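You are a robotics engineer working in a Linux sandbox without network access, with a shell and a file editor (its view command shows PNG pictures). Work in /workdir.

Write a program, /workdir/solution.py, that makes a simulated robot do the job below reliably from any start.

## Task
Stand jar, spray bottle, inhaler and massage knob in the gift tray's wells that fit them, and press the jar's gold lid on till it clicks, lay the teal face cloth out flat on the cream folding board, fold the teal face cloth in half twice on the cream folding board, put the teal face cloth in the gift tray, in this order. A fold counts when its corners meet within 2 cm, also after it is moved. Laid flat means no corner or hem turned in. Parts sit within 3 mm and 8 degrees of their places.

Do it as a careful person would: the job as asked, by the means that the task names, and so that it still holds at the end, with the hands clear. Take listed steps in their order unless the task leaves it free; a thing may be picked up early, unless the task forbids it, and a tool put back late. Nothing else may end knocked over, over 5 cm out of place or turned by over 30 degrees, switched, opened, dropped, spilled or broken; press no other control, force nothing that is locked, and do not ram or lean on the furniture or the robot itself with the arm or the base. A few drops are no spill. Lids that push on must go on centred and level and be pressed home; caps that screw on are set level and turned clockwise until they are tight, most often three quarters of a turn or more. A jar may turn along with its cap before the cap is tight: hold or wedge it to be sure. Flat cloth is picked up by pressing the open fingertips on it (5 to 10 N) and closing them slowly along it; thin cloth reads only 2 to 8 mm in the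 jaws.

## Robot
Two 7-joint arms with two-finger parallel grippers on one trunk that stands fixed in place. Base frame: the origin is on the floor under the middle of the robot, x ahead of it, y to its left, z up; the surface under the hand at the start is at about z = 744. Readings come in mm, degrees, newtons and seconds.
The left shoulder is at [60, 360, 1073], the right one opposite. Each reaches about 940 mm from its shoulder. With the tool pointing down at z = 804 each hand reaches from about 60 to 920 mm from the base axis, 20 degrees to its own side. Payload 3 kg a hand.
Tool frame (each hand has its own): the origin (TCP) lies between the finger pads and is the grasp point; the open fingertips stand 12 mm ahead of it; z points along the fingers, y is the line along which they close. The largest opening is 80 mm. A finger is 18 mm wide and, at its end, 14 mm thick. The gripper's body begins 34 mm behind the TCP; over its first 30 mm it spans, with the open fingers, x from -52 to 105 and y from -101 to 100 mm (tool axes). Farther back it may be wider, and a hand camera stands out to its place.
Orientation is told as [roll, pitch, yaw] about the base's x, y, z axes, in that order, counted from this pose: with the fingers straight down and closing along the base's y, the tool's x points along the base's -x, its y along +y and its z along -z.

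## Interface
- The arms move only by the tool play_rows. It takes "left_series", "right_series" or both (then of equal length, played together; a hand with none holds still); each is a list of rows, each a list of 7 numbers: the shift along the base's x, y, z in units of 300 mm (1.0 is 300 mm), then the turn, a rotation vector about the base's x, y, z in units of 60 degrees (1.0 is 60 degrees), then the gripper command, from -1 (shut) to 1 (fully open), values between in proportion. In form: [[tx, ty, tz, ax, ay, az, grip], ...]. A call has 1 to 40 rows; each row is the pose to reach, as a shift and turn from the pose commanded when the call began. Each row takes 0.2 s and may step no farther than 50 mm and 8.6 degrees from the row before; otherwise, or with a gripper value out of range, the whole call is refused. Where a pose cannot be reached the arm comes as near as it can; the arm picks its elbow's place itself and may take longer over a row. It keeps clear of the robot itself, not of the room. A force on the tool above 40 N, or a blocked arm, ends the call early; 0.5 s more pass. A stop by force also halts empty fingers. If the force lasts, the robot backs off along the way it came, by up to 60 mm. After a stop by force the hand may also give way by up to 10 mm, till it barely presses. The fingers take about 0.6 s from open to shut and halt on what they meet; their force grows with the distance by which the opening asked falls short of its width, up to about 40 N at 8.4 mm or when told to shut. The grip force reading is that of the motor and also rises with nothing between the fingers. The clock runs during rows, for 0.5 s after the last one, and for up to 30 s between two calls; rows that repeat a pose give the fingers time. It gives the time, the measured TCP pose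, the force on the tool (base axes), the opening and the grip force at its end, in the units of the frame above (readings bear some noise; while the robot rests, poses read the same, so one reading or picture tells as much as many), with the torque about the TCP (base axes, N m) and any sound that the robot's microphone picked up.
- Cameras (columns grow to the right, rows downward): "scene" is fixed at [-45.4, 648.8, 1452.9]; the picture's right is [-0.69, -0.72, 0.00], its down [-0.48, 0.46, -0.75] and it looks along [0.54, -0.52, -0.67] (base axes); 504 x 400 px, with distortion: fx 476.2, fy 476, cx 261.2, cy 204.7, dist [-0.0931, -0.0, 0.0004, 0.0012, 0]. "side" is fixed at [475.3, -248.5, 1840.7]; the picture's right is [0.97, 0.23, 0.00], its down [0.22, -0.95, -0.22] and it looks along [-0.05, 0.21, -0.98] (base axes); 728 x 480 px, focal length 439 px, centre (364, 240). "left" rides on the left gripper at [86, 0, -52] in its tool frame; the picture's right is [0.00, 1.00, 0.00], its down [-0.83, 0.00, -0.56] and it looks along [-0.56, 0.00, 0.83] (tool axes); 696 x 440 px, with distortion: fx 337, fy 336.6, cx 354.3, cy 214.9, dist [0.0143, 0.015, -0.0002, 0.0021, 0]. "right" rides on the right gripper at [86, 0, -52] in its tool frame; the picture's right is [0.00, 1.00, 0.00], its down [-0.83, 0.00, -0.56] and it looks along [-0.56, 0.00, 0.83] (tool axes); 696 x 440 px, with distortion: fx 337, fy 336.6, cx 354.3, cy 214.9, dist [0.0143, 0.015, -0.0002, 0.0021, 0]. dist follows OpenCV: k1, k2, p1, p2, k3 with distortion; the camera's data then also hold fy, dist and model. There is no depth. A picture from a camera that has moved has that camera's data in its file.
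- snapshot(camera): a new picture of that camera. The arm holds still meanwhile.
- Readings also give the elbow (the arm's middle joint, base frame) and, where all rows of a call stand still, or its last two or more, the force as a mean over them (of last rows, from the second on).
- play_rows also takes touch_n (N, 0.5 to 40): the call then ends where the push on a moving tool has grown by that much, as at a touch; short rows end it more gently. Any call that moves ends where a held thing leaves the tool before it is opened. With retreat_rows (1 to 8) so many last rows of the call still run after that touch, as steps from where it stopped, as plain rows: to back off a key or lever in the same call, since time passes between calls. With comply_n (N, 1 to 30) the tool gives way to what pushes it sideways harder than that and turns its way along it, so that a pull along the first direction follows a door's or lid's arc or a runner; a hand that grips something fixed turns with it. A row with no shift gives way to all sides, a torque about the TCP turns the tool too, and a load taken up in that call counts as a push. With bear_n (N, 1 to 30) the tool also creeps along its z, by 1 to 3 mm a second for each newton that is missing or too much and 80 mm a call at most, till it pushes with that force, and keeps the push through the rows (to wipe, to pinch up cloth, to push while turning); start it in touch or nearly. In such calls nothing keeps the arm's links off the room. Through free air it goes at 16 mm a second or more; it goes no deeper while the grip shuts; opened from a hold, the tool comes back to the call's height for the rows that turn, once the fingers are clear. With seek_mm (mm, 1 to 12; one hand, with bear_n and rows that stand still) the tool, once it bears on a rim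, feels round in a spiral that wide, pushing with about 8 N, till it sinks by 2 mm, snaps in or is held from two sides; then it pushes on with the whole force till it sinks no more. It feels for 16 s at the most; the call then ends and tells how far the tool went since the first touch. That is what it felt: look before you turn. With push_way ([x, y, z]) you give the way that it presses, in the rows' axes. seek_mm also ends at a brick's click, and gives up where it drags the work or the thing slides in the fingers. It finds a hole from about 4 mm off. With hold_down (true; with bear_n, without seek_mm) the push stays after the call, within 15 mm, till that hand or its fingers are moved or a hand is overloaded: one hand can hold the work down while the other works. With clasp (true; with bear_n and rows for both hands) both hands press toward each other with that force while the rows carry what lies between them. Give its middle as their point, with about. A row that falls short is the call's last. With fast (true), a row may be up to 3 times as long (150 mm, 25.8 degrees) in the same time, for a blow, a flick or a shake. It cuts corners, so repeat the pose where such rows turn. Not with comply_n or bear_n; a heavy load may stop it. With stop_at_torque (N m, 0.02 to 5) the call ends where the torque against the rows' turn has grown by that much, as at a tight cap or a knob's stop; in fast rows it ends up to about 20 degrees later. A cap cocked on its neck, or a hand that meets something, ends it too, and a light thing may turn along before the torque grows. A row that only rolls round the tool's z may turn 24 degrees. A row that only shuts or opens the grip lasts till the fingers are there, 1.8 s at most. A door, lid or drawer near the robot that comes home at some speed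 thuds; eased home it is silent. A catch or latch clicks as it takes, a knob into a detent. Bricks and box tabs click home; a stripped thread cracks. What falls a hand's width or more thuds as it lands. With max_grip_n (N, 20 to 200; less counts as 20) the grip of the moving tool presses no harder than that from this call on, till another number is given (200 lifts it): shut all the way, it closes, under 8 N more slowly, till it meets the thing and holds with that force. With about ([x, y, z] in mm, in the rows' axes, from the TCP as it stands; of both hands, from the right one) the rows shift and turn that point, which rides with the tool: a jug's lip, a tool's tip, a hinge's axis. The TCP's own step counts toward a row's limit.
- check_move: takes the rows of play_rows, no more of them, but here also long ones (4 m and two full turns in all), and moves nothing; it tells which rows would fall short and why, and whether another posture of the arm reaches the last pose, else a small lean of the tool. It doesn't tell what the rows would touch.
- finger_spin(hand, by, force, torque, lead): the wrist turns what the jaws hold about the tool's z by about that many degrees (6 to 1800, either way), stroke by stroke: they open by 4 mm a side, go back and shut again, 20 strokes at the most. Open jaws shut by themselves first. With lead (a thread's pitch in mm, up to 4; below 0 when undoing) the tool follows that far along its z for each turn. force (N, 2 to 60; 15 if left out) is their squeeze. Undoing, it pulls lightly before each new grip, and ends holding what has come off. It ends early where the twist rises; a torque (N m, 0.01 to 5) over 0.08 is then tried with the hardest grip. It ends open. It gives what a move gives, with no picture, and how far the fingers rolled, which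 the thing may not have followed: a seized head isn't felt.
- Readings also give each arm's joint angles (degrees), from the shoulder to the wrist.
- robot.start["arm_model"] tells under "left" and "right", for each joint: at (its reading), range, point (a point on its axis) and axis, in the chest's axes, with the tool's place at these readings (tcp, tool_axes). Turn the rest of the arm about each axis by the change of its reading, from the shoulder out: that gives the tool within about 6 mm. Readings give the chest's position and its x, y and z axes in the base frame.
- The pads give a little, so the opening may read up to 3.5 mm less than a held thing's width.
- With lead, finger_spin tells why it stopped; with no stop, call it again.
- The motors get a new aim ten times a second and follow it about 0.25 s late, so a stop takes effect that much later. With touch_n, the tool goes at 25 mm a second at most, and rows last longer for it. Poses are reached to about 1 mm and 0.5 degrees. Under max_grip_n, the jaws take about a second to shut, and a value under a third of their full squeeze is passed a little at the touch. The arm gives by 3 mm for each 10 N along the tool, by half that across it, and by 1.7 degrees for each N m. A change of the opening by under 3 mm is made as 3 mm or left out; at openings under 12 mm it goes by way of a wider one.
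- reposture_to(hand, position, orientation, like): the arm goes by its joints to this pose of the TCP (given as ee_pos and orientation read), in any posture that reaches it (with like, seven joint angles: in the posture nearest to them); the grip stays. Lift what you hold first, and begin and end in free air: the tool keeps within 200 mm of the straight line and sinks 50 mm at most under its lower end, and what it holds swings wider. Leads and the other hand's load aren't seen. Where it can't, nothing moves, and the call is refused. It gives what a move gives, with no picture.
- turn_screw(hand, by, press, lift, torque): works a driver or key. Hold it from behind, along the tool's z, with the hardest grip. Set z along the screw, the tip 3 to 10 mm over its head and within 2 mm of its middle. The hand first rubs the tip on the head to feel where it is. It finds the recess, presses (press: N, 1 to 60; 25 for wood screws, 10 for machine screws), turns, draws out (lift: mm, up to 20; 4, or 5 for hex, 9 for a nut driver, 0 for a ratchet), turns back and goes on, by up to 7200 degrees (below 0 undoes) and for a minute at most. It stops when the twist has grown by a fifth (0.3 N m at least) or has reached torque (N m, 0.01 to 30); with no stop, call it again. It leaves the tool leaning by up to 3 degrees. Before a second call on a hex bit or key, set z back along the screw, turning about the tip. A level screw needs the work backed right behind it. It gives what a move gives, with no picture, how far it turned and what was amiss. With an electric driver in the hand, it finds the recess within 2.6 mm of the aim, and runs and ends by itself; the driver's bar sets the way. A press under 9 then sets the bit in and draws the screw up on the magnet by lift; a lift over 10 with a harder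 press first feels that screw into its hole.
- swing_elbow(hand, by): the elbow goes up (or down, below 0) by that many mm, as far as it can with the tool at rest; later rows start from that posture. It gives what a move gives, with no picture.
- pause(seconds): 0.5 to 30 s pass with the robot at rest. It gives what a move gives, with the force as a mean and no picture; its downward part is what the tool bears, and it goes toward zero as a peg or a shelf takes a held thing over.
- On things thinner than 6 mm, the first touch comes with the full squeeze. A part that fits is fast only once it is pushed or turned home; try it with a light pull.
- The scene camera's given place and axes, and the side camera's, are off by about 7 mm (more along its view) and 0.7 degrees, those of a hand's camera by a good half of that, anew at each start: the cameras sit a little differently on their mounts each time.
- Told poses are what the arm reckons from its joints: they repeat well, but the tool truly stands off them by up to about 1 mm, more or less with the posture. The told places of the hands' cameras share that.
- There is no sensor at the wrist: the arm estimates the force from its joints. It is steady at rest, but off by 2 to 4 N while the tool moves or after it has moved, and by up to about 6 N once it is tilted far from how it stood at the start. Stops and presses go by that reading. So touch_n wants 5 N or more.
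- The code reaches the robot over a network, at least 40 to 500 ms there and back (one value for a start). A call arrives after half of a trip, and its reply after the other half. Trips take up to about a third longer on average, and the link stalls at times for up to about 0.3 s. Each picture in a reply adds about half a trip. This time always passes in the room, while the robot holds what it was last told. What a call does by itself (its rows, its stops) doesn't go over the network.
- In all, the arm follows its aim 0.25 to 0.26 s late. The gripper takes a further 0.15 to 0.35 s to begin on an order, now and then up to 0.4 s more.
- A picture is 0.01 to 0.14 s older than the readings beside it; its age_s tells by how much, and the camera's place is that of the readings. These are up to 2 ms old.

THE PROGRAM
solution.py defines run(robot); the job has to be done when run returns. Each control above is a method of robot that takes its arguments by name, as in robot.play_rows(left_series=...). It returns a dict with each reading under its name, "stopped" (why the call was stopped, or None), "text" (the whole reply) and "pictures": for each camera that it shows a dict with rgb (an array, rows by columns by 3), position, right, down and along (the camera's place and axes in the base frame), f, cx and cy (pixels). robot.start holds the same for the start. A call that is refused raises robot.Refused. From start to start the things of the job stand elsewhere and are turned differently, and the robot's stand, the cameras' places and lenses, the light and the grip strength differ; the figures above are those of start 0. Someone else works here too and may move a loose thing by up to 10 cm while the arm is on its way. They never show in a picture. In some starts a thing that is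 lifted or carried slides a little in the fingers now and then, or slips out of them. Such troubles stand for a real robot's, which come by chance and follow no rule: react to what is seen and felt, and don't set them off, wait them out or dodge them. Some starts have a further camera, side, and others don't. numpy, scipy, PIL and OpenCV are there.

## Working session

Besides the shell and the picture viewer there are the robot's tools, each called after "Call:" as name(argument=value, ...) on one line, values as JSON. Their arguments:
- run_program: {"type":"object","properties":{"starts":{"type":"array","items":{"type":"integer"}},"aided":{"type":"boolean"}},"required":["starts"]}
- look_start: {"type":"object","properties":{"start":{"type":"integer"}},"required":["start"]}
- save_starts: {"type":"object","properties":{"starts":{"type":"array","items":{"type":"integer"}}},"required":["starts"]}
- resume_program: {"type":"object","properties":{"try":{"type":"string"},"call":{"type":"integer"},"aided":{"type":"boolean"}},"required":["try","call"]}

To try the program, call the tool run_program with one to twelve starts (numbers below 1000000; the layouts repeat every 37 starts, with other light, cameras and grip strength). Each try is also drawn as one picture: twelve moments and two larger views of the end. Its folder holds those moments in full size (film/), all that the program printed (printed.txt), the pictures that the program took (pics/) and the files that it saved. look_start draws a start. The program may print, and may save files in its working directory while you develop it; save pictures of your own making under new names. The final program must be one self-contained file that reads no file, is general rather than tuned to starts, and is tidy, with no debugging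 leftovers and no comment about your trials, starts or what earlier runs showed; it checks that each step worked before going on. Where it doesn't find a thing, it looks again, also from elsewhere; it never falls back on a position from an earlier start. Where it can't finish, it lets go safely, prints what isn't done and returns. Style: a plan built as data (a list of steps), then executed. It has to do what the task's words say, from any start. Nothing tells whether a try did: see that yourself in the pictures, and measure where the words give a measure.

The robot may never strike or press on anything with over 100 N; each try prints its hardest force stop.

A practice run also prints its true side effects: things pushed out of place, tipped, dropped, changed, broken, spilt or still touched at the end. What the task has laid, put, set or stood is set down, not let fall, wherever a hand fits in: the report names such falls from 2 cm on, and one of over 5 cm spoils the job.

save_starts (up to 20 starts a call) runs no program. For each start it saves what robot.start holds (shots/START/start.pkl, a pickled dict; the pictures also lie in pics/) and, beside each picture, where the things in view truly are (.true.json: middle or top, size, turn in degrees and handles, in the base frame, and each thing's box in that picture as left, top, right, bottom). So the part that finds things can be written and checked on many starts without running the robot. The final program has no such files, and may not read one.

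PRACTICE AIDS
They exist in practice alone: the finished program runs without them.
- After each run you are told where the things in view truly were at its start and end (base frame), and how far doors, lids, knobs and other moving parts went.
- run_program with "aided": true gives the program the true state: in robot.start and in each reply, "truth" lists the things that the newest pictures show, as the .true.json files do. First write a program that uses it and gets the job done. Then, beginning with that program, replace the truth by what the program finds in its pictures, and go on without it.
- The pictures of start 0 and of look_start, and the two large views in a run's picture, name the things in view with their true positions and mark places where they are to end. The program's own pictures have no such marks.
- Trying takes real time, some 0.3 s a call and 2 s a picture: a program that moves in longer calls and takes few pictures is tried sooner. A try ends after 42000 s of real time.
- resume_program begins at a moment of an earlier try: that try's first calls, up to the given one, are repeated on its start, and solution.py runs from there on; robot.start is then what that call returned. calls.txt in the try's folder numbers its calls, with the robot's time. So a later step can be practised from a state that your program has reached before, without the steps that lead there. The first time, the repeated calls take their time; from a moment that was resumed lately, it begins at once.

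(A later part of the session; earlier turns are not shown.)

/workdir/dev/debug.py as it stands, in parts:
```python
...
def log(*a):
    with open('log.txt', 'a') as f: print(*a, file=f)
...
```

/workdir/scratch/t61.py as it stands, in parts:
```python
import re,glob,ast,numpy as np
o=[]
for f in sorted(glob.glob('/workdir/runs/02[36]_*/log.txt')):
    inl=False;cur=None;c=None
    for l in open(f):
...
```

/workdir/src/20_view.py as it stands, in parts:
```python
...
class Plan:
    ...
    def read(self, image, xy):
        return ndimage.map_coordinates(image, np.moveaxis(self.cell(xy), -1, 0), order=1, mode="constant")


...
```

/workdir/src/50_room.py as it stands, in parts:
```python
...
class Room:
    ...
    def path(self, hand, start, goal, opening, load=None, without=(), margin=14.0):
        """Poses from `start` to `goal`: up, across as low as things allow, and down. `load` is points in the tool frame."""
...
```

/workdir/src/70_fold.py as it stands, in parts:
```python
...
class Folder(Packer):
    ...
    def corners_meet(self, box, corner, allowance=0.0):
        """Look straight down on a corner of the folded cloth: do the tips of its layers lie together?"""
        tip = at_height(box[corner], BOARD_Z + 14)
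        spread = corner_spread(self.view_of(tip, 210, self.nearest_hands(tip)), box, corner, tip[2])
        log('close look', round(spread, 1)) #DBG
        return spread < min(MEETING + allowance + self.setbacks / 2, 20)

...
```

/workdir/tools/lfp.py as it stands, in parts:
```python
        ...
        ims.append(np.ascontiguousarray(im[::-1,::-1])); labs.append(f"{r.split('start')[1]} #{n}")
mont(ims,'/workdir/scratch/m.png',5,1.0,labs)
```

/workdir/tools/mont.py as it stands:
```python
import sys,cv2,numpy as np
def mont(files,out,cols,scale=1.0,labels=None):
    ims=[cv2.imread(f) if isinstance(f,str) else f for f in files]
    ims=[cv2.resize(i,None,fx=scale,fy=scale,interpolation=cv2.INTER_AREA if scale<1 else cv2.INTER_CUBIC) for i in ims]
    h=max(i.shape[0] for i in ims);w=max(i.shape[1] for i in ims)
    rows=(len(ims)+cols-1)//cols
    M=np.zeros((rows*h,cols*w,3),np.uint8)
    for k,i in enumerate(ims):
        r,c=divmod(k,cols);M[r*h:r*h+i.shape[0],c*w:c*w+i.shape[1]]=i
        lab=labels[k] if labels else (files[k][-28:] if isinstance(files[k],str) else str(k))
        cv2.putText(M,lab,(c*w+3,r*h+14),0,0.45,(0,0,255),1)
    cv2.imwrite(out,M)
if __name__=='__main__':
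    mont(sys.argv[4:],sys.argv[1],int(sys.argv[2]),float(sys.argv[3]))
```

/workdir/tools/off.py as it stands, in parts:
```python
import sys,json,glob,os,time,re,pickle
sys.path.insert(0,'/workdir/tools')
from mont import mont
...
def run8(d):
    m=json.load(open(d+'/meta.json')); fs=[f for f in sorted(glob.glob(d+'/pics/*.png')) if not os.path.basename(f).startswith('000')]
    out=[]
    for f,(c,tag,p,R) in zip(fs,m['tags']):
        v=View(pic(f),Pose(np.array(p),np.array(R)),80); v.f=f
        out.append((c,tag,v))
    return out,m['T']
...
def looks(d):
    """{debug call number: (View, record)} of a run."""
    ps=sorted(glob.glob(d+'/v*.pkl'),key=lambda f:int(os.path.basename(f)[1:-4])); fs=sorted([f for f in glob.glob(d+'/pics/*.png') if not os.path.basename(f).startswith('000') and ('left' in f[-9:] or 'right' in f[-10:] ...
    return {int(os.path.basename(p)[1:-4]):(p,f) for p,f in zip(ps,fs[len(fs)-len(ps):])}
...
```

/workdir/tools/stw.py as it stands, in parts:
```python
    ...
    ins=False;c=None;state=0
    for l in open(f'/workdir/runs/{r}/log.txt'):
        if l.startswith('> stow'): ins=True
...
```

Call:
run_program(starts=[0,2,3,5,8,9,13,15,18,19,24,35], aided=true)

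```text
start 0: the program ran to its end; ended at 807 s after 338 calls; force stops 2, the hardest at 40 N; side effects: gift cloth is still touched; picture: runs/030_start0/film.png
truly, at the start (base frame, mm): brown gift tray middle [522.0, -301.0, 755.0], turned 99.0 degrees; green balm jar middle [542.0, 438.0, 759.0], turned -14.0 degrees; sealed spray bottle middle [637.0, 462.0, 779.0], turned -94.0 degrees; white inhaler stick middle [687.0, 348.0, 773.0], turned -50.0 degrees; wooden massage knob middle [452.0, 235.0, 769.0], turned -108.0 degrees; gold lid middle [593.0, 276.0, 748.0], turned -10.0 degrees; teal face cloth middle [394.0, 374.0, 762.0], its own corners [[477.0, 422.0, 753.0], [417.0, 305.0, 743.0], [395.0, 250.0, 743.0], [434.0, 507.0, 743.0]], 28% lying open; cream folding board top [522.0, 25.0, 744.0], turned -90.0 degrees; gift tray top [554.0, -296.0, 744.0], turned 99.0 degrees; open bottle of rub middle [235.0, 636.0, 771.0], turned 51.0 degrees
truly, at the end (base frame, mm): brown gift tray middle [522.0, -301.0, 755.0], turned 99.0 degrees; green balm jar middle [542.0, 438.0, 759.0], turned -14.0 degrees; sealed spray bottle middle [637.0, 462.0, 779.0], turned -94.0 degrees; white inhaler stick middle [687.0, 348.0, 773.0], turned -50.0 degrees; wooden massage knob middle [452.0, 235.0, 769.0], turned -108.0 degrees; gold lid middle [602.0, 289.0, 748.0], turned -5.0 degrees; teal face cloth middle [495.0, 50.0, 748.0], its own corners [[644.0, 195.0, 749.0], [627.0, -104.0, 757.0], [369.0, -93.0, 749.0], [410.0, 177.0, 745.0]], 91% lying open; cream folding board top [522.0, 25.0, 744.0], turned -90.0 degrees; gift tray top [554.0, -296.0, 744.0], turned 99.0 degrees
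^^^^^^^^^^^^^^^^^^^^^^^^^^^^^^^^^^^^^^^^^^^^^^
  File "solution.py", line 2196, in call
    if r.get('clock', 0) > _last.get('limit', 1300): raise KeyboardInterrupt('time limit')
                                                     ^^^^^^^^^^^^^^^^^^^^^^^^^^^^^^^^^^^^^
KeyboardInterrupt: time limit

start 2: the program ran to its end; ended at 801 s after 302 calls; force stops 1, the hardest at 40 N; side effects: none; picture: runs/030_start2/film.png
truly, at the start (base frame, mm): brown gift tray middle [509.0, -317.0, 755.0], turned -85.0 degrees; green balm jar middle [604.0, 323.0, 759.0], turned 142.0 degrees; sealed spray bottle middle [671.0, 287.0, 779.0], turned -100.0 degrees; white inhaler stick middle [621.0, 499.0, 773.0], turned -179.0 degrees; wooden massage knob middle [515.0, 320.0, 769.0], turned -15.0 degrees; gold lid middle [445.0, 233.0, 748.0], turned 8.0 degrees; teal face cloth middle [432.0, 394.0, 767.0], its own corners [[521.0, 429.0, 755.0], [444.0, 337.0, 743.0], [401.0, 282.0, 743.0], [468.0, 469.0, 743.0]], 22% lying open; cream folding board top [522.0, 25.0, 744.0], turned -90.0 degrees; gift tray top [476.0, -320.0, 744.0], turned -85.0 degrees; open bottle of rub middle [235.0, 636.0, 771.0], turned 51.0 degrees
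truly, at the end (base frame, mm): brown gift tray middle [509.0, -317.0, 755.0], turned -85.0 degrees; green balm jar middle [604.0, 323.0, 759.0], turned 142.0 degrees; sealed spray bottle middle [671.0, 287.0, 779.0], turned -100.0 degrees; white inhaler stick middle [621.0, 499.0, 773.0], turned -179.0 degrees; wooden massage knob middle [515.0, 320.0, 769.0], turned -15.0 degrees; gold lid middle [444.0, 232.0, 748.0], turned 6.0 degrees; teal face cloth middle [571.0, 52.0, 751.0], its own corners [[636.0, 201.0, 769.0], [652.0, 192.0, 747.0], [637.0, -102.0, 747.0], [636.0, -87.0, 759.0]], 52% lying open; cream folding board top [522.0, 25.0, 744.0], turned -90.0 degrees; gift tray top [476.0, -320.0, 744.0], turned -85.0 degrees; blue spray box middle [375.0, -535.0, 781.0], turned 0.0 degrees; purple roll-on box middle [379.0, -603.0, 781.0], turned 0.0 degrees; yellow balm box middle [375.0, -671.0, 781.0], turned 0.0 degrees; red inhaler box middle [379.0, -739.0, 781.0], turned 0.0 degrees
^^^^^^^^^^^^^^^^^^^^^^^^^^^^^^^^^^^^^^^^^^^^^^
  File "solution.py", line 2196, in call
    if r.get('clock', 0) > _last.get('limit', 1300): raise KeyboardInterrupt('time limit')
                                                     ^^^^^^^^^^^^^^^^^^^^^^^^^^^^^^^^^^^^^
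KeyboardInterrupt: time limit

start 3: the program ran to its end; ended at 803 s after 347 calls; force stops 0; side effects: none; picture: runs/030_start3/film.png
truly, at the start (base frame, mm): brown gift tray middle [644.0, -245.0, 755.0], turned -75.0 degrees; green balm jar middle [847.0, 499.0, 759.0], turned -37.0 degrees; sealed spray bottle middle [818.0, 312.0, 779.0], turned 72.0 degrees; white inhaler stick middle [700.0, 519.0, 773.0], turned -82.0 degrees; wooden massage knob middle [721.0, 410.0, 769.0], turned -103.0 degrees; gold lid middle [821.0, 424.0, 748.0], turned -75.0 degrees; teal face cloth middle [533.0, 404.0, 767.0], its own corners [[615.0, 449.0, 745.0], [552.0, 344.0, 743.0], [474.0, 334.0, 774.0], [552.0, 525.0, 744.0]], 21% lying open; cream folding board top [672.0, 75.0, 744.0], turned -90.0 degrees; gift tray top [612.0, -253.0, 744.0], turned -75.0 degrees; open bottle of rub middle [385.0, 686.0, 771.0], turned 51.0 degrees
truly, at the end (base frame, mm): brown gift tray middle [644.0, -245.0, 755.0], turned -75.0 degrees; green balm jar middle [847.0, 499.0, 759.0], turned -37.0 degrees; sealed spray bottle middle [818.0, 312.0, 779.0], turned 72.0 degrees; white inhaler stick middle [700.0, 519.0, 773.0], turned -82.0 degrees; wooden massage knob middle [721.0, 410.0, 769.0], turned -103.0 degrees; gold lid middle [821.0, 424.0, 748.0], turned -75.0 degrees; teal face cloth middle [722.0, 12.0, 760.0], its own corners [[774.0, -76.0, 747.0], [787.0, -59.0, 768.0], [788.0, -63.0, 757.0], [782.0, -58.0, 752.0]], 25% lying open; cream folding board top [672.0, 75.0, 744.0], turned -90.0 degrees; gift tray top [612.0, -253.0, 744.0], turned -75.0 degrees; blue spray box middle [525.0, -485.0, 781.0], turned 0.0 degrees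; purple roll-on box middle [529.0, -553.0, 781.0], turned 0.0 degrees; yellow balm box middle [525.0, -621.0, 781.0], turned 0.0 degrees; red inhaler box middle [529.0, -689.0, 781.0], turned 0.0 degrees
^^^^^^^^^^^^^^^^^^^^^^^^^^^^^^^^^^^^^^^^^^^^^^
  File "solution.py", line 2196, in call
    if r.get('clock', 0) > _last.get('limit', 1300): raise KeyboardInterrupt('time limit')
                                                     ^^^^^^^^^^^^^^^^^^^^^^^^^^^^^^^^^^^^^
KeyboardInterrupt: time limit

start 5: the program ran to its end; ended at 801 s after 299 calls; force stops 0; side effects: gift cloth is still touched; picture: runs/030_start5/film.png
truly, at the start (base frame, mm): brown gift tray middle [678.0, -305.0, 755.0], turned -101.0 degrees; green balm jar middle [840.0, 355.0, 759.0], turned -98.0 degrees; sealed spray bottle middle [765.0, 396.0, 779.0], turned -171.0 degrees; white inhaler stick middle [895.0, 244.0, 773.0], turned 56.0 degrees; wooden massage knob middle [907.0, 388.0, 769.0], turned -42.0 degrees; gold lid middle [576.0, 243.0, 748.0], turned 84.0 degrees; teal face cloth middle [584.0, 414.0, 766.0], its own corners [[671.0, 453.0, 749.0], [600.0, 347.0, 743.0], [576.0, 381.0, 792.0], [594.0, 519.0, 744.0]], 22% lying open; cream folding board top [722.0, 25.0, 744.0], turned -90.0 degrees; gift tray top [646.0, -299.0, 744.0], turned -101.0 degrees; open bottle of rub middle [435.0, 636.0, 771.0], turned 51.0 degrees; open bottle of rub middle [375.0, 636.0, 771.0], turned 4.0 degrees; open bottle of rub middle [315.0, 636.0, 771.0], turned -43.0 degrees; open bottle of rub middle [435.0, 694.0, 771.0], turned -168.0 degrees
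truly, at the end (base frame, mm): brown gift tray middle [678.0, -305.0, 755.0], turned -101.0 degrees; green balm jar middle [840.0, 355.0, 759.0], turned -98.0 degrees; sealed spray bottle middle [765.0, 396.0, 779.0], turned -171.0 degrees; white inhaler stick middle [895.0, 244.0, 773.0], turned 56.0 degrees; wooden massage knob middle [907.0, 388.0, 769.0], turned -42.0 degrees; gold lid middle [576.0, 243.0, 748.0], turned 84.0 degrees; teal face cloth middle [759.0, 63.0, 754.0], its own corners [[763.0, 187.0, 751.0], [817.0, -93.0, 751.0], [597.0, -13.0, 753.0], [751.0, 184.0, 749.0]], 48% lying open; cream folding board top [722.0, 25.0, 744.0], turned -90.0 degrees; gift tray top [646.0, -299.0, 744.0], turned -101.0 degrees
^^^^^^^^^^^^^^^^^^^^^^^^^^^^^^^^^^^^^^^^^^^^^^
  File "solution.py", line 2196, in call
    if r.get('clock', 0) > _last.get('limit', 1300): raise KeyboardInterrupt('time limit')
                                                     ^^^^^^^^^^^^^^^^^^^^^^^^^^^^^^^^^^^^^
KeyboardInterrupt: time limit

start 8: the program ran to its end; ended at 804 s after 322 calls; force stops 0; side effects: none; picture: runs/030_start8/film.png
truly, at the start (base frame, mm): brown gift tray middle [593.0, -208.0, 755.0], turned -99.0 degrees; green balm jar middle [760.0, 520.0, 759.0], turned -20.0 degrees; sealed spray bottle middle [829.0, 387.0, 779.0], turned -159.0 degrees; white inhaler stick middle [730.0, 321.0, 773.0], turned 126.0 degrees; wooden massage knob middle [726.0, 426.0, 769.0], turned -38.0 degrees; gold lid middle [642.0, 457.0, 748.0], turned 147.0 degrees; teal face cloth middle [491.0, 446.0, 761.0], its own corners [[574.0, 502.0, 743.0], [508.0, 376.0, 743.0], [538.0, 322.0, 743.0], [516.0, 551.0, 743.0]], 27% lying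 open; cream folding board top [622.0, 125.0, 744.0], turned -90.0 degrees; gift tray top [561.0, -203.0, 744.0], turned -99.0 degrees; open bottle of rub middle [335.0, 736.0, 771.0], turned 51.0 degrees
truly, at the end (base frame, mm): brown gift tray middle [593.0, -208.0, 755.0], turned -99.0 degrees; green balm jar middle [760.0, 520.0, 759.0], turned -20.0 degrees; sealed spray bottle middle [829.0, 387.0, 779.0], turned -159.0 degrees; white inhaler stick middle [730.0, 321.0, 773.0], turned 126.0 degrees; wooden massage knob middle [726.0, 426.0, 769.0], turned -38.0 degrees; gold lid middle [643.0, 457.0, 748.0], turned 148.0 degrees; teal face cloth middle [612.0, 147.0, 750.0], its own corners [[555.0, 111.0, 747.0], [668.0, 350.0, 743.0], [439.0, 175.0, 747.0], [616.0, -61.0, 747.0]], 69% lying open; cream folding board top [622.0, 125.0, 744.0], turned -90.0 degrees; gift tray top [561.0, -203.0, 744.0], turned -99.0 degrees; purple roll-on box middle [479.0, -503.0, 781.0], turned 0.0 degrees; blue spray box middle [475.0, -435.0, 781.0], turned 0.0 degrees; yellow balm box middle [475.0, -571.0, 781.0], turned 0.0 degrees; red inhaler box middle [479.0, -639.0, 781.0], turned 0.0 degrees
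^^^^^^^^^^^^^^^^^^^^^^^^^^^^^^^^^^^^^^^^^^^^^^
  File "solution.py", line 2196, in call
    if r.get('clock', 0) > _last.get('limit', 1300): raise KeyboardInterrupt('time limit')
                                                     ^^^^^^^^^^^^^^^^^^^^^^^^^^^^^^^^^^^^^
KeyboardInterrupt: time limit

start 9: the program ran to its end; ended at 803 s after 323 calls; force stops 0; side effects: gift cloth is still touched; picture: runs/030_start9/film.png
truly, at the start (base frame, mm): brown gift tray middle [537.0, -248.0, 755.0], turned -88.0 degrees; green balm jar middle [717.0, 397.0, 759.0], turned -97.0 degrees; sealed spray bottle middle [585.0, 447.0, 779.0], turned 27.0 degrees; white inhaler stick middle [420.0, 322.0, 773.0], turned -165.0 degrees; wooden massage knob middle [666.0, 478.0, 769.0], turned 33.0 degrees; gold lid middle [587.0, 330.0, 748.0], turned -1.0 degrees; teal face cloth middle [425.0, 452.0, 763.0], its own corners [[527.0, 462.0, 743.0], [431.0, 388.0, 743.0], [395.0, 427.0, 799.0], [475.0, 569.0, 743.0]], 25% lying open; cream folding board top [572.0, 75.0, 744.0], turned -90.0 degrees; gift tray top [505.0, -249.0, 744.0], turned -88.0 degrees
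truly, at the end (base frame, mm): brown gift tray middle [537.0, -248.0, 755.0], turned -88.0 degrees; green balm jar middle [717.0, 397.0, 759.0], turned -97.0 degrees; sealed spray bottle middle [585.0, 447.0, 779.0], turned 27.0 degrees; white inhaler stick middle [420.0, 322.0, 773.0], turned -165.0 degrees; wooden massage knob middle [666.0, 478.0, 769.0], turned 33.0 degrees; gold lid middle [591.0, 367.0, 748.0], turned -15.0 degrees; teal face cloth middle [552.0, 90.0, 747.0], its own corners [[693.0, 245.0, 751.0], [703.0, -54.0, 748.0], [433.0, -63.0, 748.0], [420.0, 235.0, 745.0]], 97% lying open; cream folding board top [572.0, 75.0, 744.0], turned -90.0 degrees; gift tray top [505.0, -249.0, 744.0], turned -88.0 degrees; blue spray box middle [425.0, -485.0, 781.0], turned 0.0 degrees
^^^^^^^^^^^^^^^^^^^^^^^^^^^^^^^^^^^^^^^^^^^^^^
  File "solution.py", line 2196, in call
    if r.get('clock', 0) > _last.get('limit', 1300): raise KeyboardInterrupt('time limit')
                                                     ^^^^^^^^^^^^^^^^^^^^^^^^^^^^^^^^^^^^^
KeyboardInterrupt: time limit

start 13: the program ran to its end; ended at 800 s after 326 calls; force stops 0; side effects: none; picture: runs/030_start13/film.png
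truly, at the start (base frame, mm): brown gift tray middle [472.0, -170.0, 755.0], turned -95.0 degrees; green balm jar middle [687.0, 493.0, 759.0], turned 131.0 degrees; sealed spray bottle middle [617.0, 592.0, 779.0], turned -99.0 degrees; white inhaler stick middle [606.0, 460.0, 773.0], turned 42.0 degrees; wooden massage knob middle [493.0, 643.0, 769.0], turned 71.0 degrees; gold lid middle [480.0, 383.0, 748.0], turned 116.0 degrees; teal face cloth middle [390.0, 529.0, 763.0], its own corners [[492.0, 547.0, 752.0], [400.0, 472.0, 743.0], [418.0, 429.0, 746.0], [443.0, 617.0, 744.0]], 24% lying open; cream folding board top [522.0, 175.0, 744.0], turned -90.0 degrees; gift tray top [440.0, -167.0, 744.0], turned -95.0 degrees
truly, at the end (base frame, mm): brown gift tray middle [472.0, -170.0, 755.0], turned -95.0 degrees; green balm jar middle [687.0, 493.0, 759.0], turned 131.0 degrees; sealed spray bottle middle [617.0, 592.0, 779.0], turned -99.0 degrees; white inhaler stick middle [606.0, 460.0, 773.0], turned 42.0 degrees; wooden massage knob middle [493.0, 643.0, 769.0], turned 71.0 degrees; gold lid middle [466.0, 395.0, 748.0], turned 107.0 degrees; teal face cloth middle [459.0, 261.0, 755.0], its own corners [[474.0, 294.0, 747.0], [388.0, 73.0, 747.0], [565.0, 210.0, 747.0], [563.0, 422.0, 743.0]], 55% lying open; cream folding board top [522.0, 175.0, 744.0], turned -90.0 degrees; gift tray top [440.0, -167.0, 744.0], turned -95.0 degrees; purple roll-on box middle [379.0, -453.0, 781.0], turned 0.0 degrees; yellow balm box middle [375.0, -521.0, 781.0], turned 0.0 degrees; blue spray box middle [375.0, -385.0, 781.0], turned 0.0 degrees; red inhaler box middle [379.0, -589.0, 781.0], turned 0.0 degrees; carton leaflet middle [644.0, -535.0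, 873.0], turned -90.0 degrees; small brown order carton left bottom flap middle [323.0, -740.0, 748.0], turned to 0.0 degrees (shut 90.0, open 0.0); small brown order carton left wall middle [410.0, -740.0, 748.0], turned to 2.0 degrees (shut 90.0, open 0.0)
truly, parts that move: small brown order carton left wall turns from 90 (shut) to 0 (open) degrees: 2 at the start, 2 to 2 on the way, 2 at the end; small brown order carton left bottom flap turns from 90 (shut) to 0 (open) degrees: 0 at the start, 0 to 0 on the way, 0 at the end
^^^^^^^^^^^^^^^^^^^^^^^^^^^^^^^^^^^^^^^^^^^^^^
  File "solution.py", line 2196, in call
    if r.get('clock', 0) > _last.get('limit', 1300): raise KeyboardInterrupt('time limit')
                                                     ^^^^^^^^^^^^^^^^^^^^^^^^^^^^^^^^^^^^^
KeyboardInterrupt: time limit

start 15: the program ran to its end; ended at 800 s after 341 calls; force stops 0; side effects: none; picture: runs/030_start15/film.png
truly, at the start (base frame, mm): brown gift tray middle [622.0, -225.0, 755.0], turned 80.0 degrees; green balm jar middle [671.0, 527.0, 759.0], turned 26.0 degrees; sealed spray bottle middle [759.0, 534.0, 779.0], turned 23.0 degrees; white inhaler stick middle [601.0, 448.0, 773.0], turned -37.0 degrees; wooden massage knob middle [772.0, 382.0, 769.0], turned 133.0 degrees; gold lid middle [681.0, 423.0, 748.0], turned 88.0 degrees; teal face cloth middle [450.0, 458.0, 760.0], its own corners [[556.0, 475.0, 748.0], [478.0, 393.0, 743.0], [422.0, 336.0, 746.0], [491.0, 527.0, 771.0]], 31% lying open; cream folding board top [572.0, 125.0, 744.0], turned -90.0 degrees; gift tray top [654.0, -230.0, 744.0], turned 80.0 degrees
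truly, at the end (base frame, mm): brown gift tray middle [622.0, -225.0, 755.0], turned 80.0 degrees; green balm jar middle [671.0, 527.0, 759.0], turned 26.0 degrees; sealed spray bottle middle [759.0, 534.0, 779.0], turned 23.0 degrees; white inhaler stick middle [601.0, 448.0, 773.0], turned -37.0 degrees; wooden massage knob middle [772.0, 382.0, 769.0], turned 133.0 degrees; gold lid middle [681.0, 423.0, 748.0], turned 88.0 degrees; teal face cloth middle [628.0, 203.0, 761.0], its own corners [[706.0, 244.0, 759.0], [689.0, 262.0, 776.0], [697.0, 265.0, 761.0], [705.0, 255.0, 759.0]], 23% lying open; cream folding board top [572.0, 125.0, 744.0], turned -90.0 degrees; gift tray top [654.0, -230.0, 744.0], turned 80.0 degrees; purple roll-on box middle [429.0, -503.0, 781.0], turned 0.0 degrees; blue spray box middle [425.0, -435.0, 781.0], turned 0.0 degrees; yellow balm box middle [425.0, -571.0, 781.0], turned 0.0 degrees; red inhaler box middle [429.0, -639.0, 781.0], turned 0.0 degrees
^^^^^^^^^^^^^^^^^^^^^^^^^^^^^^^^^^^^^^^^^^^^^^
  File "solution.py", line 2196, in call
    if r.get('clock', 0) > _last.get('limit', 1300): raise KeyboardInterrupt('time limit')
                                                     ^^^^^^^^^^^^^^^^^^^^^^^^^^^^^^^^^^^^^
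KeyboardInterrupt: time limit

start 18: the program ran to its end; ended at 803 s after 345 calls; force stops 1, the hardest at 40 N; side effects: none; picture: runs/030_start18/film.png
truly, at the start (base frame, mm): brown gift tray middle [509.0, -141.0, 755.0], turned -87.0 degrees; green balm jar middle [707.0, 461.0, 759.0], turned -83.0 degrees; sealed spray bottle middle [726.0, 525.0, 779.0], turned 124.0 degrees; white inhaler stick middle [641.0, 500.0, 773.0], turned -93.0 degrees; wooden massage knob middle [719.0, 651.0, 769.0], turned -66.0 degrees; gold lid middle [571.0, 420.0, 748.0], turned -8.0 degrees; teal face cloth middle [438.0, 485.0, 764.0], its own corners [[535.0, 501.0, 743.0], [443.0, 423.0, 743.0], [468.0, 387.0, 743.0], [490.0, 599.0, 743.0]], 25% lying open; cream folding board top [572.0, 175.0, 744.0], turned -90.0 degrees; gift tray top [476.0, -142.0, 744.0], turned -87.0 degrees
truly, at the end (base frame, mm): brown gift tray middle [509.0, -141.0, 755.0], turned -87.0 degrees; green balm jar middle [707.0, 461.0, 759.0], turned -83.0 degrees; sealed spray bottle middle [726.0, 525.0, 779.0], turned 124.0 degrees; white inhaler stick middle [641.0, 500.0, 773.0], turned -93.0 degrees; wooden massage knob middle [719.0, 651.0, 769.0], turned -66.0 degrees; gold lid middle [552.0, 475.0, 748.0], turned -10.0 degrees; teal face cloth middle [512.0, 255.0, 751.0], its own corners [[550.0, 282.0, 747.0], [408.0, 72.0, 753.0], [520.0, 296.0, 747.0], [611.0, 432.0, 757.0]], 71% lying open; cream folding board top [572.0, 175.0, 744.0], turned -90.0 degrees; gift tray top [476.0, -142.0, 744.0], turned -87.0 degrees
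truly, parts that move: small brown order carton left bottom flap turns from 90 (shut) to 0 (open) degrees: 0 at the start, 0 to 0 on the way, 0 at the end
^^^^^^^^^^^^^^^^^^^^^^^^^^^^^^^^^^^^^^^^^^^^^^
  File "solution.py", line 2196, in call
    if r.get('clock', 0) > _last.get('limit', 1300): raise KeyboardInterrupt('time limit')
                                                     ^^^^^^^^^^^^^^^^^^^^^^^^^^^^^^^^^^^^^
KeyboardInterrupt: time limit

start 19: the program ran to its end; ended at 804 s after 327 calls; force stops 2, the hardest at 40 N; side effects: none; picture: runs/030_start19/film.png
truly, at the start (base frame, mm): brown gift tray middle [472.0, -193.0, 755.0], turned -87.0 degrees; green balm jar middle [494.0, 338.0, 759.0], turned 173.0 degrees; sealed spray bottle middle [561.0, 453.0, 779.0], turned 136.0 degrees; white inhaler stick middle [477.0, 582.0, 773.0], turned -89.0 degrees; wooden massage knob middle [698.0, 371.0, 769.0], turned -21.0 degrees; gold lid middle [574.0, 530.0, 748.0], turned 176.0 degrees; teal face cloth middle [400.0, 482.0, 766.0], its own corners [[478.0, 531.0, 746.0], [414.0, 418.0, 744.0], [329.0, 427.0, 769.0], [430.0, 611.0, 743.0]], 22% lying open; cream folding board top [522.0, 125.0, 744.0], turned -90.0 degrees; gift tray top [439.0, -195.0, 744.0], turned -87.0 degrees
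truly, at the end (base frame, mm): brown gift tray middle [472.0, -193.0, 755.0], turned -87.0 degrees; green balm jar middle [473.0, 343.0, 759.0], turned 169.0 degrees; sealed spray bottle middle [561.0, 453.0, 779.0], turned 136.0 degrees; white inhaler stick middle [482.0, 543.0, 748.0], turned 15.0 degrees; wooden massage knob middle [698.0, 371.0, 769.0], turned -21.0 degrees; gold lid middle [574.0, 530.0, 748.0], turned 176.0 degrees; teal face cloth middle [566.0, 131.0, 751.0], its own corners [[635.0, 283.0, 755.0], [636.0, 270.0, 765.0], [634.0, -18.0, 765.0], [639.0, -15.0, 752.0]], 52% lying open; cream folding board top [522.0, 125.0, 744.0], turned -90.0 degrees; gift tray top [439.0, -195.0, 744.0], turned -87.0 degrees; purple roll-on box middle [379.0, -503.0, 781.0], turned 0.0 degrees; blue spray box middle [375.0, -435.0, 781.0], turned 0.0 degrees; yellow balm box middle [375.0, -571.0, 781.0], turned 0.0 degrees; red inhaler box middle [379.0, -639.0, 781.0], turned 0.0 degrees; open bottle of rub middle [235.0, 736.0, 771.0], turned 51.0 degrees; open bottle of rub middle [175.0, 736.0, 771.0], turned 4.0 degrees; open bottle of rub middle [235.0, 794.0, 771.0], turned -168.0 degrees
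^^^^^^^^^^^^^^^^^^^^^^^^^^^^^^^^^^^^^^^^^^^^^^
  File "solution.py", line 2196, in call
    if r.get('clock', 0) > _last.get('limit', 1300): raise KeyboardInterrupt('time limit')
                                                     ^^^^^^^^^^^^^^^^^^^^^^^^^^^^^^^^^^^^^
KeyboardInterrupt: time limit

start 24: the program ran to its end; ended at 801 s after 313 calls; force stops 0; side effects: none; picture: runs/030_start24/film.png
truly, at the start (base frame, mm): brown gift tray middle [613.0, -89.0, 755.0], turned -89.0 degrees; green balm jar middle [727.0, 522.0, 759.0], turned -98.0 degrees; sealed spray bottle middle [642.0, 671.0, 779.0], turned 166.0 degrees; white inhaler stick middle [726.0, 672.0, 773.0], turned 91.0 degrees; wooden massage knob middle [599.0, 484.0, 769.0], turned -91.0 degrees; gold lid middle [727.0, 438.0, 748.0], turned -180.0 degrees; teal face cloth middle [494.0, 584.0, 762.0], its own corners [[596.0, 607.0, 743.0], [507.0, 533.0, 743.0], [511.0, 466.0, 743.0], [534.0, 690.0, 743.0]], 28% lying open; cream folding board top [622.0, 225.0, 744.0], turned -90.0 degrees; gift tray top [581.0, -89.0, 744.0], turned -89.0 degrees
truly, at the end (base frame, mm): brown gift tray middle [613.0, -89.0, 755.0], turned -89.0 degrees; green balm jar middle [727.0, 522.0, 759.0], turned -98.0 degrees; sealed spray bottle middle [642.0, 671.0, 779.0], turned 166.0 degrees; white inhaler stick middle [726.0, 672.0, 773.0], turned 91.0 degrees; wooden massage knob middle [600.0, 491.0, 769.0], turned -88.0 degrees; gold lid middle [727.0, 438.0, 748.0], turned -180.0 degrees; teal face cloth middle [602.0, 212.0, 747.0], its own corners [[458.0, 361.0, 747.0], [751.0, 357.0, 757.0], [745.0, 65.0, 758.0], [453.0, 64.0, 750.0]], 99% lying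 open; cream folding board top [622.0, 225.0, 744.0], turned -90.0 degrees; gift tray top [581.0, -90.0, 744.0], turned -89.0 degrees; blue spray box middle [475.0, -335.0, 781.0], turned 0.0 degrees
truly, parts that move: small brown order carton left bottom flap turns from 90 (shut) to 0 (open) degrees: 0 at the start, 0 to 0 on the way, 0 at the end; small brown order carton left wall turns from 90 (shut) to 0 (open) degrees: 2 at the start, 2 to 2 on the way, 2 at the end
^^^^^^^^^^^^^^^^^^^^^^^^^^^^^^^^^^^^^^^^^^^^^^
  File "solution.py", line 2196, in call
    if r.get('clock', 0) > _last.get('limit', 1300): raise KeyboardInterrupt('time limit')
                                                     ^^^^^^^^^^^^^^^^^^^^^^^^^^^^^^^^^^^^^
KeyboardInterrupt: time limit

start 35: the program ran to its end; ended at 802 s after 332 calls; force stops 0; side effects: none; picture: runs/030_start35/film.png
truly, at the start (base frame, mm): brown gift tray middle [614.0, -243.0, 755.0], turned -91.0 degrees; green balm jar middle [696.0, 366.0, 759.0], turned 61.0 degrees; sealed spray bottle middle [730.0, 446.0, 779.0], turned 88.0 degrees; white inhaler stick middle [539.0, 285.0, 773.0], turned 97.0 degrees; wooden massage knob middle [591.0, 455.0, 769.0], turned 20.0 degrees; gold lid middle [553.0, 348.0, 748.0], turned -167.0 degrees; teal face cloth middle [442.0, 389.0, 766.0], its own corners [[532.0, 422.0, 749.0], [460.0, 308.0, 743.0], [428.0, 282.0, 743.0], [498.0, 503.0, 748.0]], 24% lying open; cream folding board top [572.0, 75.0, 744.0], turned -90.0 degrees; gift tray top [581.0, -242.0, 744.0], turned -91.0 degrees; open bottle of rub middle [285.0, 686.0, 771.0], turned 51.0 degrees
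truly, at the end (base frame, mm): brown gift tray middle [614.0, -243.0, 755.0], turned -91.0 degrees; green balm jar middle [696.0, 366.0, 759.0], turned 61.0 degrees; sealed spray bottle middle [730.0, 446.0, 779.0], turned 88.0 degrees; white inhaler stick middle [499.0, 315.0, 748.0], turned 163.0 degrees; wooden massage knob middle [591.0, 455.0, 769.0], turned 20.0 degrees; gold lid middle [553.0, 348.0, 748.0], turned -167.0 degrees; teal face cloth middle [630.0, 13.0, 766.0], its own corners [[705.0, -34.0, 765.0], [705.0, -20.0, 765.0], [719.0, -25.0, 786.0], [706.0, -36.0, 772.0]], 21% lying open; cream folding board top [572.0, 75.0, 744.0], turned -90.0 degrees; gift tray top [581.0, -242.0, 744.0], turned -91.0 degrees; blue spray box middle [425.0, -485.0, 781.0], turned 0.0 degrees; purple roll-on box middle [429.0, -553.0, 781.0], turned 0.0 degrees; yellow balm box middle [425.0, -621.0, 781.0], turned 0.0 degrees; red inhaler box middle [429.0, -689.0, 781.0], turned 0.0 degrees
^^^^^^^^^^^^^^^^^^^^^^^^^^^^^^^^^^^^^^^^^^^^^^
  File "solution.py", line 2196, in call
    if r.get('clock', 0) > _last.get('limit', 1300): raise KeyboardInterrupt('time limit')
                                                     ^^^^^^^^^^^^^^^^^^^^^^^^^^^^^^^^^^^^^
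KeyboardInterrupt: time limit
```

```bash
cd /workdir; python3 tools/stw.py $(cd runs; ls -d 030_*); for r in runs/030_*; do echo -n "${r#*start}: "; grep -E "^SET|^landed|^close look" $r/log.txt | tr '\n' ' ' | sed 's/close look/M/g; s/landed//g; s/ \+/ /g' | cut -c1-330; echo; done
```

```text
0.0 13 l 0 w10.6 sp8>18 u [6 4 2] [9 -3 -9] v [-4 -2 -8] [-6 -1 -2] z [3 10 19 24] [3 6 17 23]
0.0 2 l 0 w12.0 sp9>20 u [8 9 1] [10 4 -9] v [-2 -3 -6] [-1 1 5] z [4 9 15 26] [3 5 14 26]
0.0 24 l 0 w9.9 sp11>10 u [6 8 -1] [7 7 -3] v [-4 -7 -9] [-5 -6 -8] z [6 10 21 28] [3 7 14 25]
0.0 3 r -12 w10.2 sp9>17 u [7 8 -1] [11 6 -6] v [-4 -4 -6] [-6 -3 -4] z [6 9 17 26] [3 6 16 26]
0.0 35 l 0 w10.5 sp9>21 u [6 8 -1] [6 1 -14] v [1 -2 -1] [-1 1 5] z [3 8 15 27] [3 7 15 28]
0.1 35 r 0 w13.5 sp20>16 u [-14 3 5] [-11 4 5] v [5 -2 -1] [4 -1 7] z [3 4 7 20] [4 10 8 24]
1.0 0 l 0 w11.0 sp8>16 u [6 8 2] [10 16 4] v [-4 -2 -2] [-5 -4 -1] z [3 12 21 29] [10 14 22 42]
1.0 15 l 0 w11.2 sp9>12 u [4 8 -1] [7 12 2] v [-4 -4 -5] [-0 -3 2] z [7 12 19 23] [18 25 31 43]
1.0 18 l 0 w13.3 sp14>23 u [5 8 -6] [15 21 7] v [-0 -2 1] [-3 -9 -1] z [3 8 14 28] [5 3 6 39]
1.0 19 l 0 w11.7 sp12>15 u [5 10 -2] [2 14 -1] v [-1 -5 -7] [3 -2 1] z [6 13 18 24] [16 25 28 41]
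1.0 5 r -12 w14.0 sp11>19 u [7 10 -1] [1 -1 -14] v [-1 2 3] [-4 5 7] z [4 9 17 25] [3 8 13 22]
1.1 13 l 0 w12.9 sp18>20 u [9 -3 -9] [12 1 -8] v [-6 -1 -2] [-2 2 -0] z [3 6 17 23] [15 19 31 36]
1.1 2 l 0 w11.7 sp20>18 u [10 4 -8] [13 11 -3] v [-2 1 6] [0 3 9] z [3 5 14 26] [18 18 28 44]
1.1 24 l 0 w11.7 sp10>13 u [7 7 -3] [6 7 -4] v [-5 -6 -8] [-7 -11 -12] z [3 7 14 25] [6 8 16 35]
1.1 3 r 0 w14.4 sp17>23 u [11 6 -6] [0 -10 -23] v [-6 -2 -5] [-4 -0 -4] z [3 6 16 26] [3 10 18 27]
1.1 35 l 0 w10.8 sp21>22 u [6 1 -14] [5 5 -13] v [-1 1 6] [0 5 12] z [3 7 15 28] [3 6 19 37]
2.0 8 l 0 w10.6 sp9>47 u [6 9 2] [-43 -37 -46] v [-4 -3 -3] [11 6 11] z [3 12 18 28] [4 8 10 27]
2.1 0 l 0 w12.2 sp16>23 u [10 16 4] [13 22 8] v [-6 -5 -1] [-7 -7 -4] z [10 14 22 42] [14 17 21 42]
2.1 18 l 0 w13.4 sp23>32 u [-15 6 -8] [-13 5 -24] v [3 -6 2] [3 -6 8] z [3 5 6 39] [22 23 22 53]
2.1 5 r -12 w10.8 sp19>68 u [0 0 -13] [-43 -35 -47] v [-4 5 9] [37 42 49] z [3 8 13 22] [3 12 16 30]
2.2 24 l 0 w11.7 sp13>54 u [6 7 -4] [-47 -43 -53] v [-7 -11 -12] [14 7 9] z [6 8 16 35] [-1 12 20 40]
2.2 3 r 0 w12.9 sp23>28 u [-1 -10 -23] [3 -4 -25] v [-4 1 -1] [-6 -5 -10] z [3 10 18 27] [23 31 47 58]
2.2 35 l 11 w11.4 sp22>46 u [5 6 -10] [-30 -26 -44] v [-1 4 14] [4 3 11] z [3 6 19 37] [-1 5 12 37]
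3.0 18 l 0 w14.4 sp9>40 u [7 7 -2] [11 -14 -26] v [-1 0 0] [-8 3 7] z [3 10 16 23] [3 8 13 19]
3.0 35 l 0 w11.4 sp8>20 u [6 1 -2] [14 17 19] v [-4 -2 -5] [-4 -6 -5] z [3 12 18 28] [4 3 7 20]
3.0 8 l 0 w10.9 sp13>25 u [9 8 3] [-22 -19 -20] v [-5 -7 -13] [12 10 9] z [5 10 18 27] [3 6 14 26]
3.0 9 l 0 w13.6 sp10>28 u [7 9 4] [8 -11 -19] v [-3 -5 -10] [-5 2 4] z [5 10 18 29] [3 18 17 29]
3.2 0 l 0 w12.5 sp23>31 u [13 22 8] [19 31 13] v [-6 -6 -4] [-3 -5 5] z [14 17 21 42] [17 25 27 50]
0: M 5.5 M 13.5 M 4.5 SET 1 0 [11.6 1.6] M 21.8 SET 2 1 [-9.6 -1.6] M 24.0 SET 3 2 [6.4 3.2] M 32.4 

13: M 16.5 M 4.8 M 5.8 SET 0 0 [13.6 -3.2] M 18.9 SET 1 1 [15.2 -0.9] M 22.3 

15: M 14.6 M 5.2 M 12.1 SET 1 0 [15.4 0.1] M 21.7 M 17.5 M 6.0 M 7.2 SET 2 0 

18: M 7.5 M 4.7 M 18.4 SET 1 0 [29. -5.6] M 30.3 SET 2 1 [15.8 1.4] M 51.0 M 14.6 M 5.5 M 8.4 SET 3 0 [27.8 -0.1] M 44.3 

19: M 5.2 M 19.2 M 15.9 M 5.2 M 14.2 SET 1 0 [11.3 -0.5] M 30.6 

2: M 16.7 M 4.2 M 6.9 SET 0 0 [19.2 1. ] M 25.8 SET 1 1 [18.4 0.3] M 24.5 M 17.3 M 13.3 

24: M 4.9 M 15.0 M 7.9 SET 0 0 [10.5 -0. ] M 10.5 SET 1 1 [21. -3.] M 17.2 SET 2 2 [35.9 -3.5] M 66.1 

3: M 5.1 M 14.8 M 8.4 SET 0 0 [8. 4.3] M 17.8 SET 1 1 [17.2 -0.2] M 27.8 SET 2 2 [11.9 0.6] M 28.7 M 13.5 M 17.1 M 8.1 SET 3 0 

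35: M 13.1 M 4.9 M 12.5 SET 0 0 [10.9 1.4] M 27.9 SET 1 1 [16.4 -0.9] M 29.0 SET 2 2 [28.9 6.8] M 59.9 M 6.4 M 18.6 M 11.3 SET 3 0 [8.9 2.3] M 4.2 SET 0 1 [5.3 6. ] M 12.5 SET 1 2 

5: M 5.8 M 18.0 M 64.2 SET 1 0 [31.1 -1.2] M 17.1 SET 2 1 [32.6 -1.3] M 81.7 

8: M 6.5 M 17.4 M 11.4 SET 2 0 [35.1 0.5] M 54.2 M 4.9 M 19.4 M 4.3 SET 3 0 [20.9 -4.9] M 29.7 

9: M 6.8 M 18.3 M 4.3 SET 3 0 [27.8 1. ] M 32.5 M 6.6 M 20.8 
```

```bash
cd /workdir; ls runs/030_start13/pics | head -5; cat > tools/shots.py <<'E'
"""shots.py run:k ... : closed / held / open / close look pictures of the k-th stow cycle"""
import sys,glob,re; sys.path.insert(0,'/workdir/tools')
from off import *
ims=[];lab=[]
for a in sys.argv[1:]:
    r,k=a.split(':'); d=f'/workdir/runs/{r}'; txt=open(d+'/log.txt').read()
    looks_=[int(n) for n in re.findall(r'^#(\d+) look',txt,re.M)]
    files=sorted(glob.glob(d+'/pics/*.png')); files=[f for f in files if not f.split('/')[-1].startswith('000')]
    cyc=txt.split('> stow\n')[1:][int(k)]
    for what,n in re.findall(r'SHOT (\w+) (\d+)',cyc):
        f=[f for f in files if int(f.split('/')[-1].split('_')[0])==int(n)] or [files[looks_.index(int(n))]]
        ims.append(cv2.imread(f[0])[130:440,150:560]); lab.append(f'{r[9:]}:{k} {what}')
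mont(ims,'/workdir/scratch/m.png',6 if len(ims)>12 else 3,0.7 if len(ims)>12 else 1.0,lab)
E
sed -n '/def looks/,/^def /p' tools/off.py
```

```text
000_left.json
000_left.png
000_right.json
000_right.png
000_scene.json
def looks(d):
    """{debug call number: (View, record)} of a run."""
    ps=sorted(glob.glob(d+'/v*.pkl'),key=lambda f:int(os.path.basename(f)[1:-4])); fs=sorted([f for f in glob.glob(d+'/pics/*.png') if not os.path.basename(f).startswith('000') and ('left' in f[-9:] or 'right' in f[-10:])],key=lambda f:int(os.path.basename(f).split('_')[0]))
    return {int(os.path.basename(p)[1:-4]):(p,f) for p,f in zip(ps,fs[len(fs)-len(ps):])}
def load(d,n):
```

```bash
cd /workdir; python3 - <<'E'
s=open('tools/off.py').read()
s=s.replace("""    return {int(os.path.basename(p)[1:-4]):(p,f) for p,f in zip(ps,fs[len(fs)-len(ps):])}""",
"""    import re
    ns=[int(n) for n in re.findall(r'^#(\\d+) look',open(d+'/log.txt').read(),re.M)]
    if len(ns)>len(ps) and len(ns)<=len(fs): return {n:(f'{d}/v{n:03d}.pkl',f) for n,f in zip(ns,fs)}
    return {int(os.path.basename(p)[1:-4]):(p,f) for p,f in zip(ps,fs[len(fs)-len(ps):])}""")
open('tools/off.py','w').write(s)
E
cat > tools/shots.py <<'E'
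"""shots.py run:k ... : closed / held / open pictures of the k-th stow cycle"""
import sys,glob,re; sys.path.insert(0,'/workdir/tools')
from off import *
ims=[];lab=[]
for a in sys.argv[1:]:
    r,k=a.split(':'); d=f'/workdir/runs/{r}'; txt=open(d+'/log.txt').read(); L=looks(d)
    cyc=txt.split('> stow\n')[1:][int(k)]
    for what,n in re.findall(r'SHOT (\w+) (\d+)',cyc):
        ims.append(cv2.imread(L[int(n)][1])[110:440,140:570]); lab.append(f'{r[9:]}:{k} {what}')
mont(ims,'/workdir/scratch/m.png',6 if len(ims)>12 else 3,0.65 if len(ims)>12 else 1.0,lab)
E
python3 tools/shots.py 030_start24:0 030_start35:0 030_start15:0 030_start8:0
```

```text
(no output)
```

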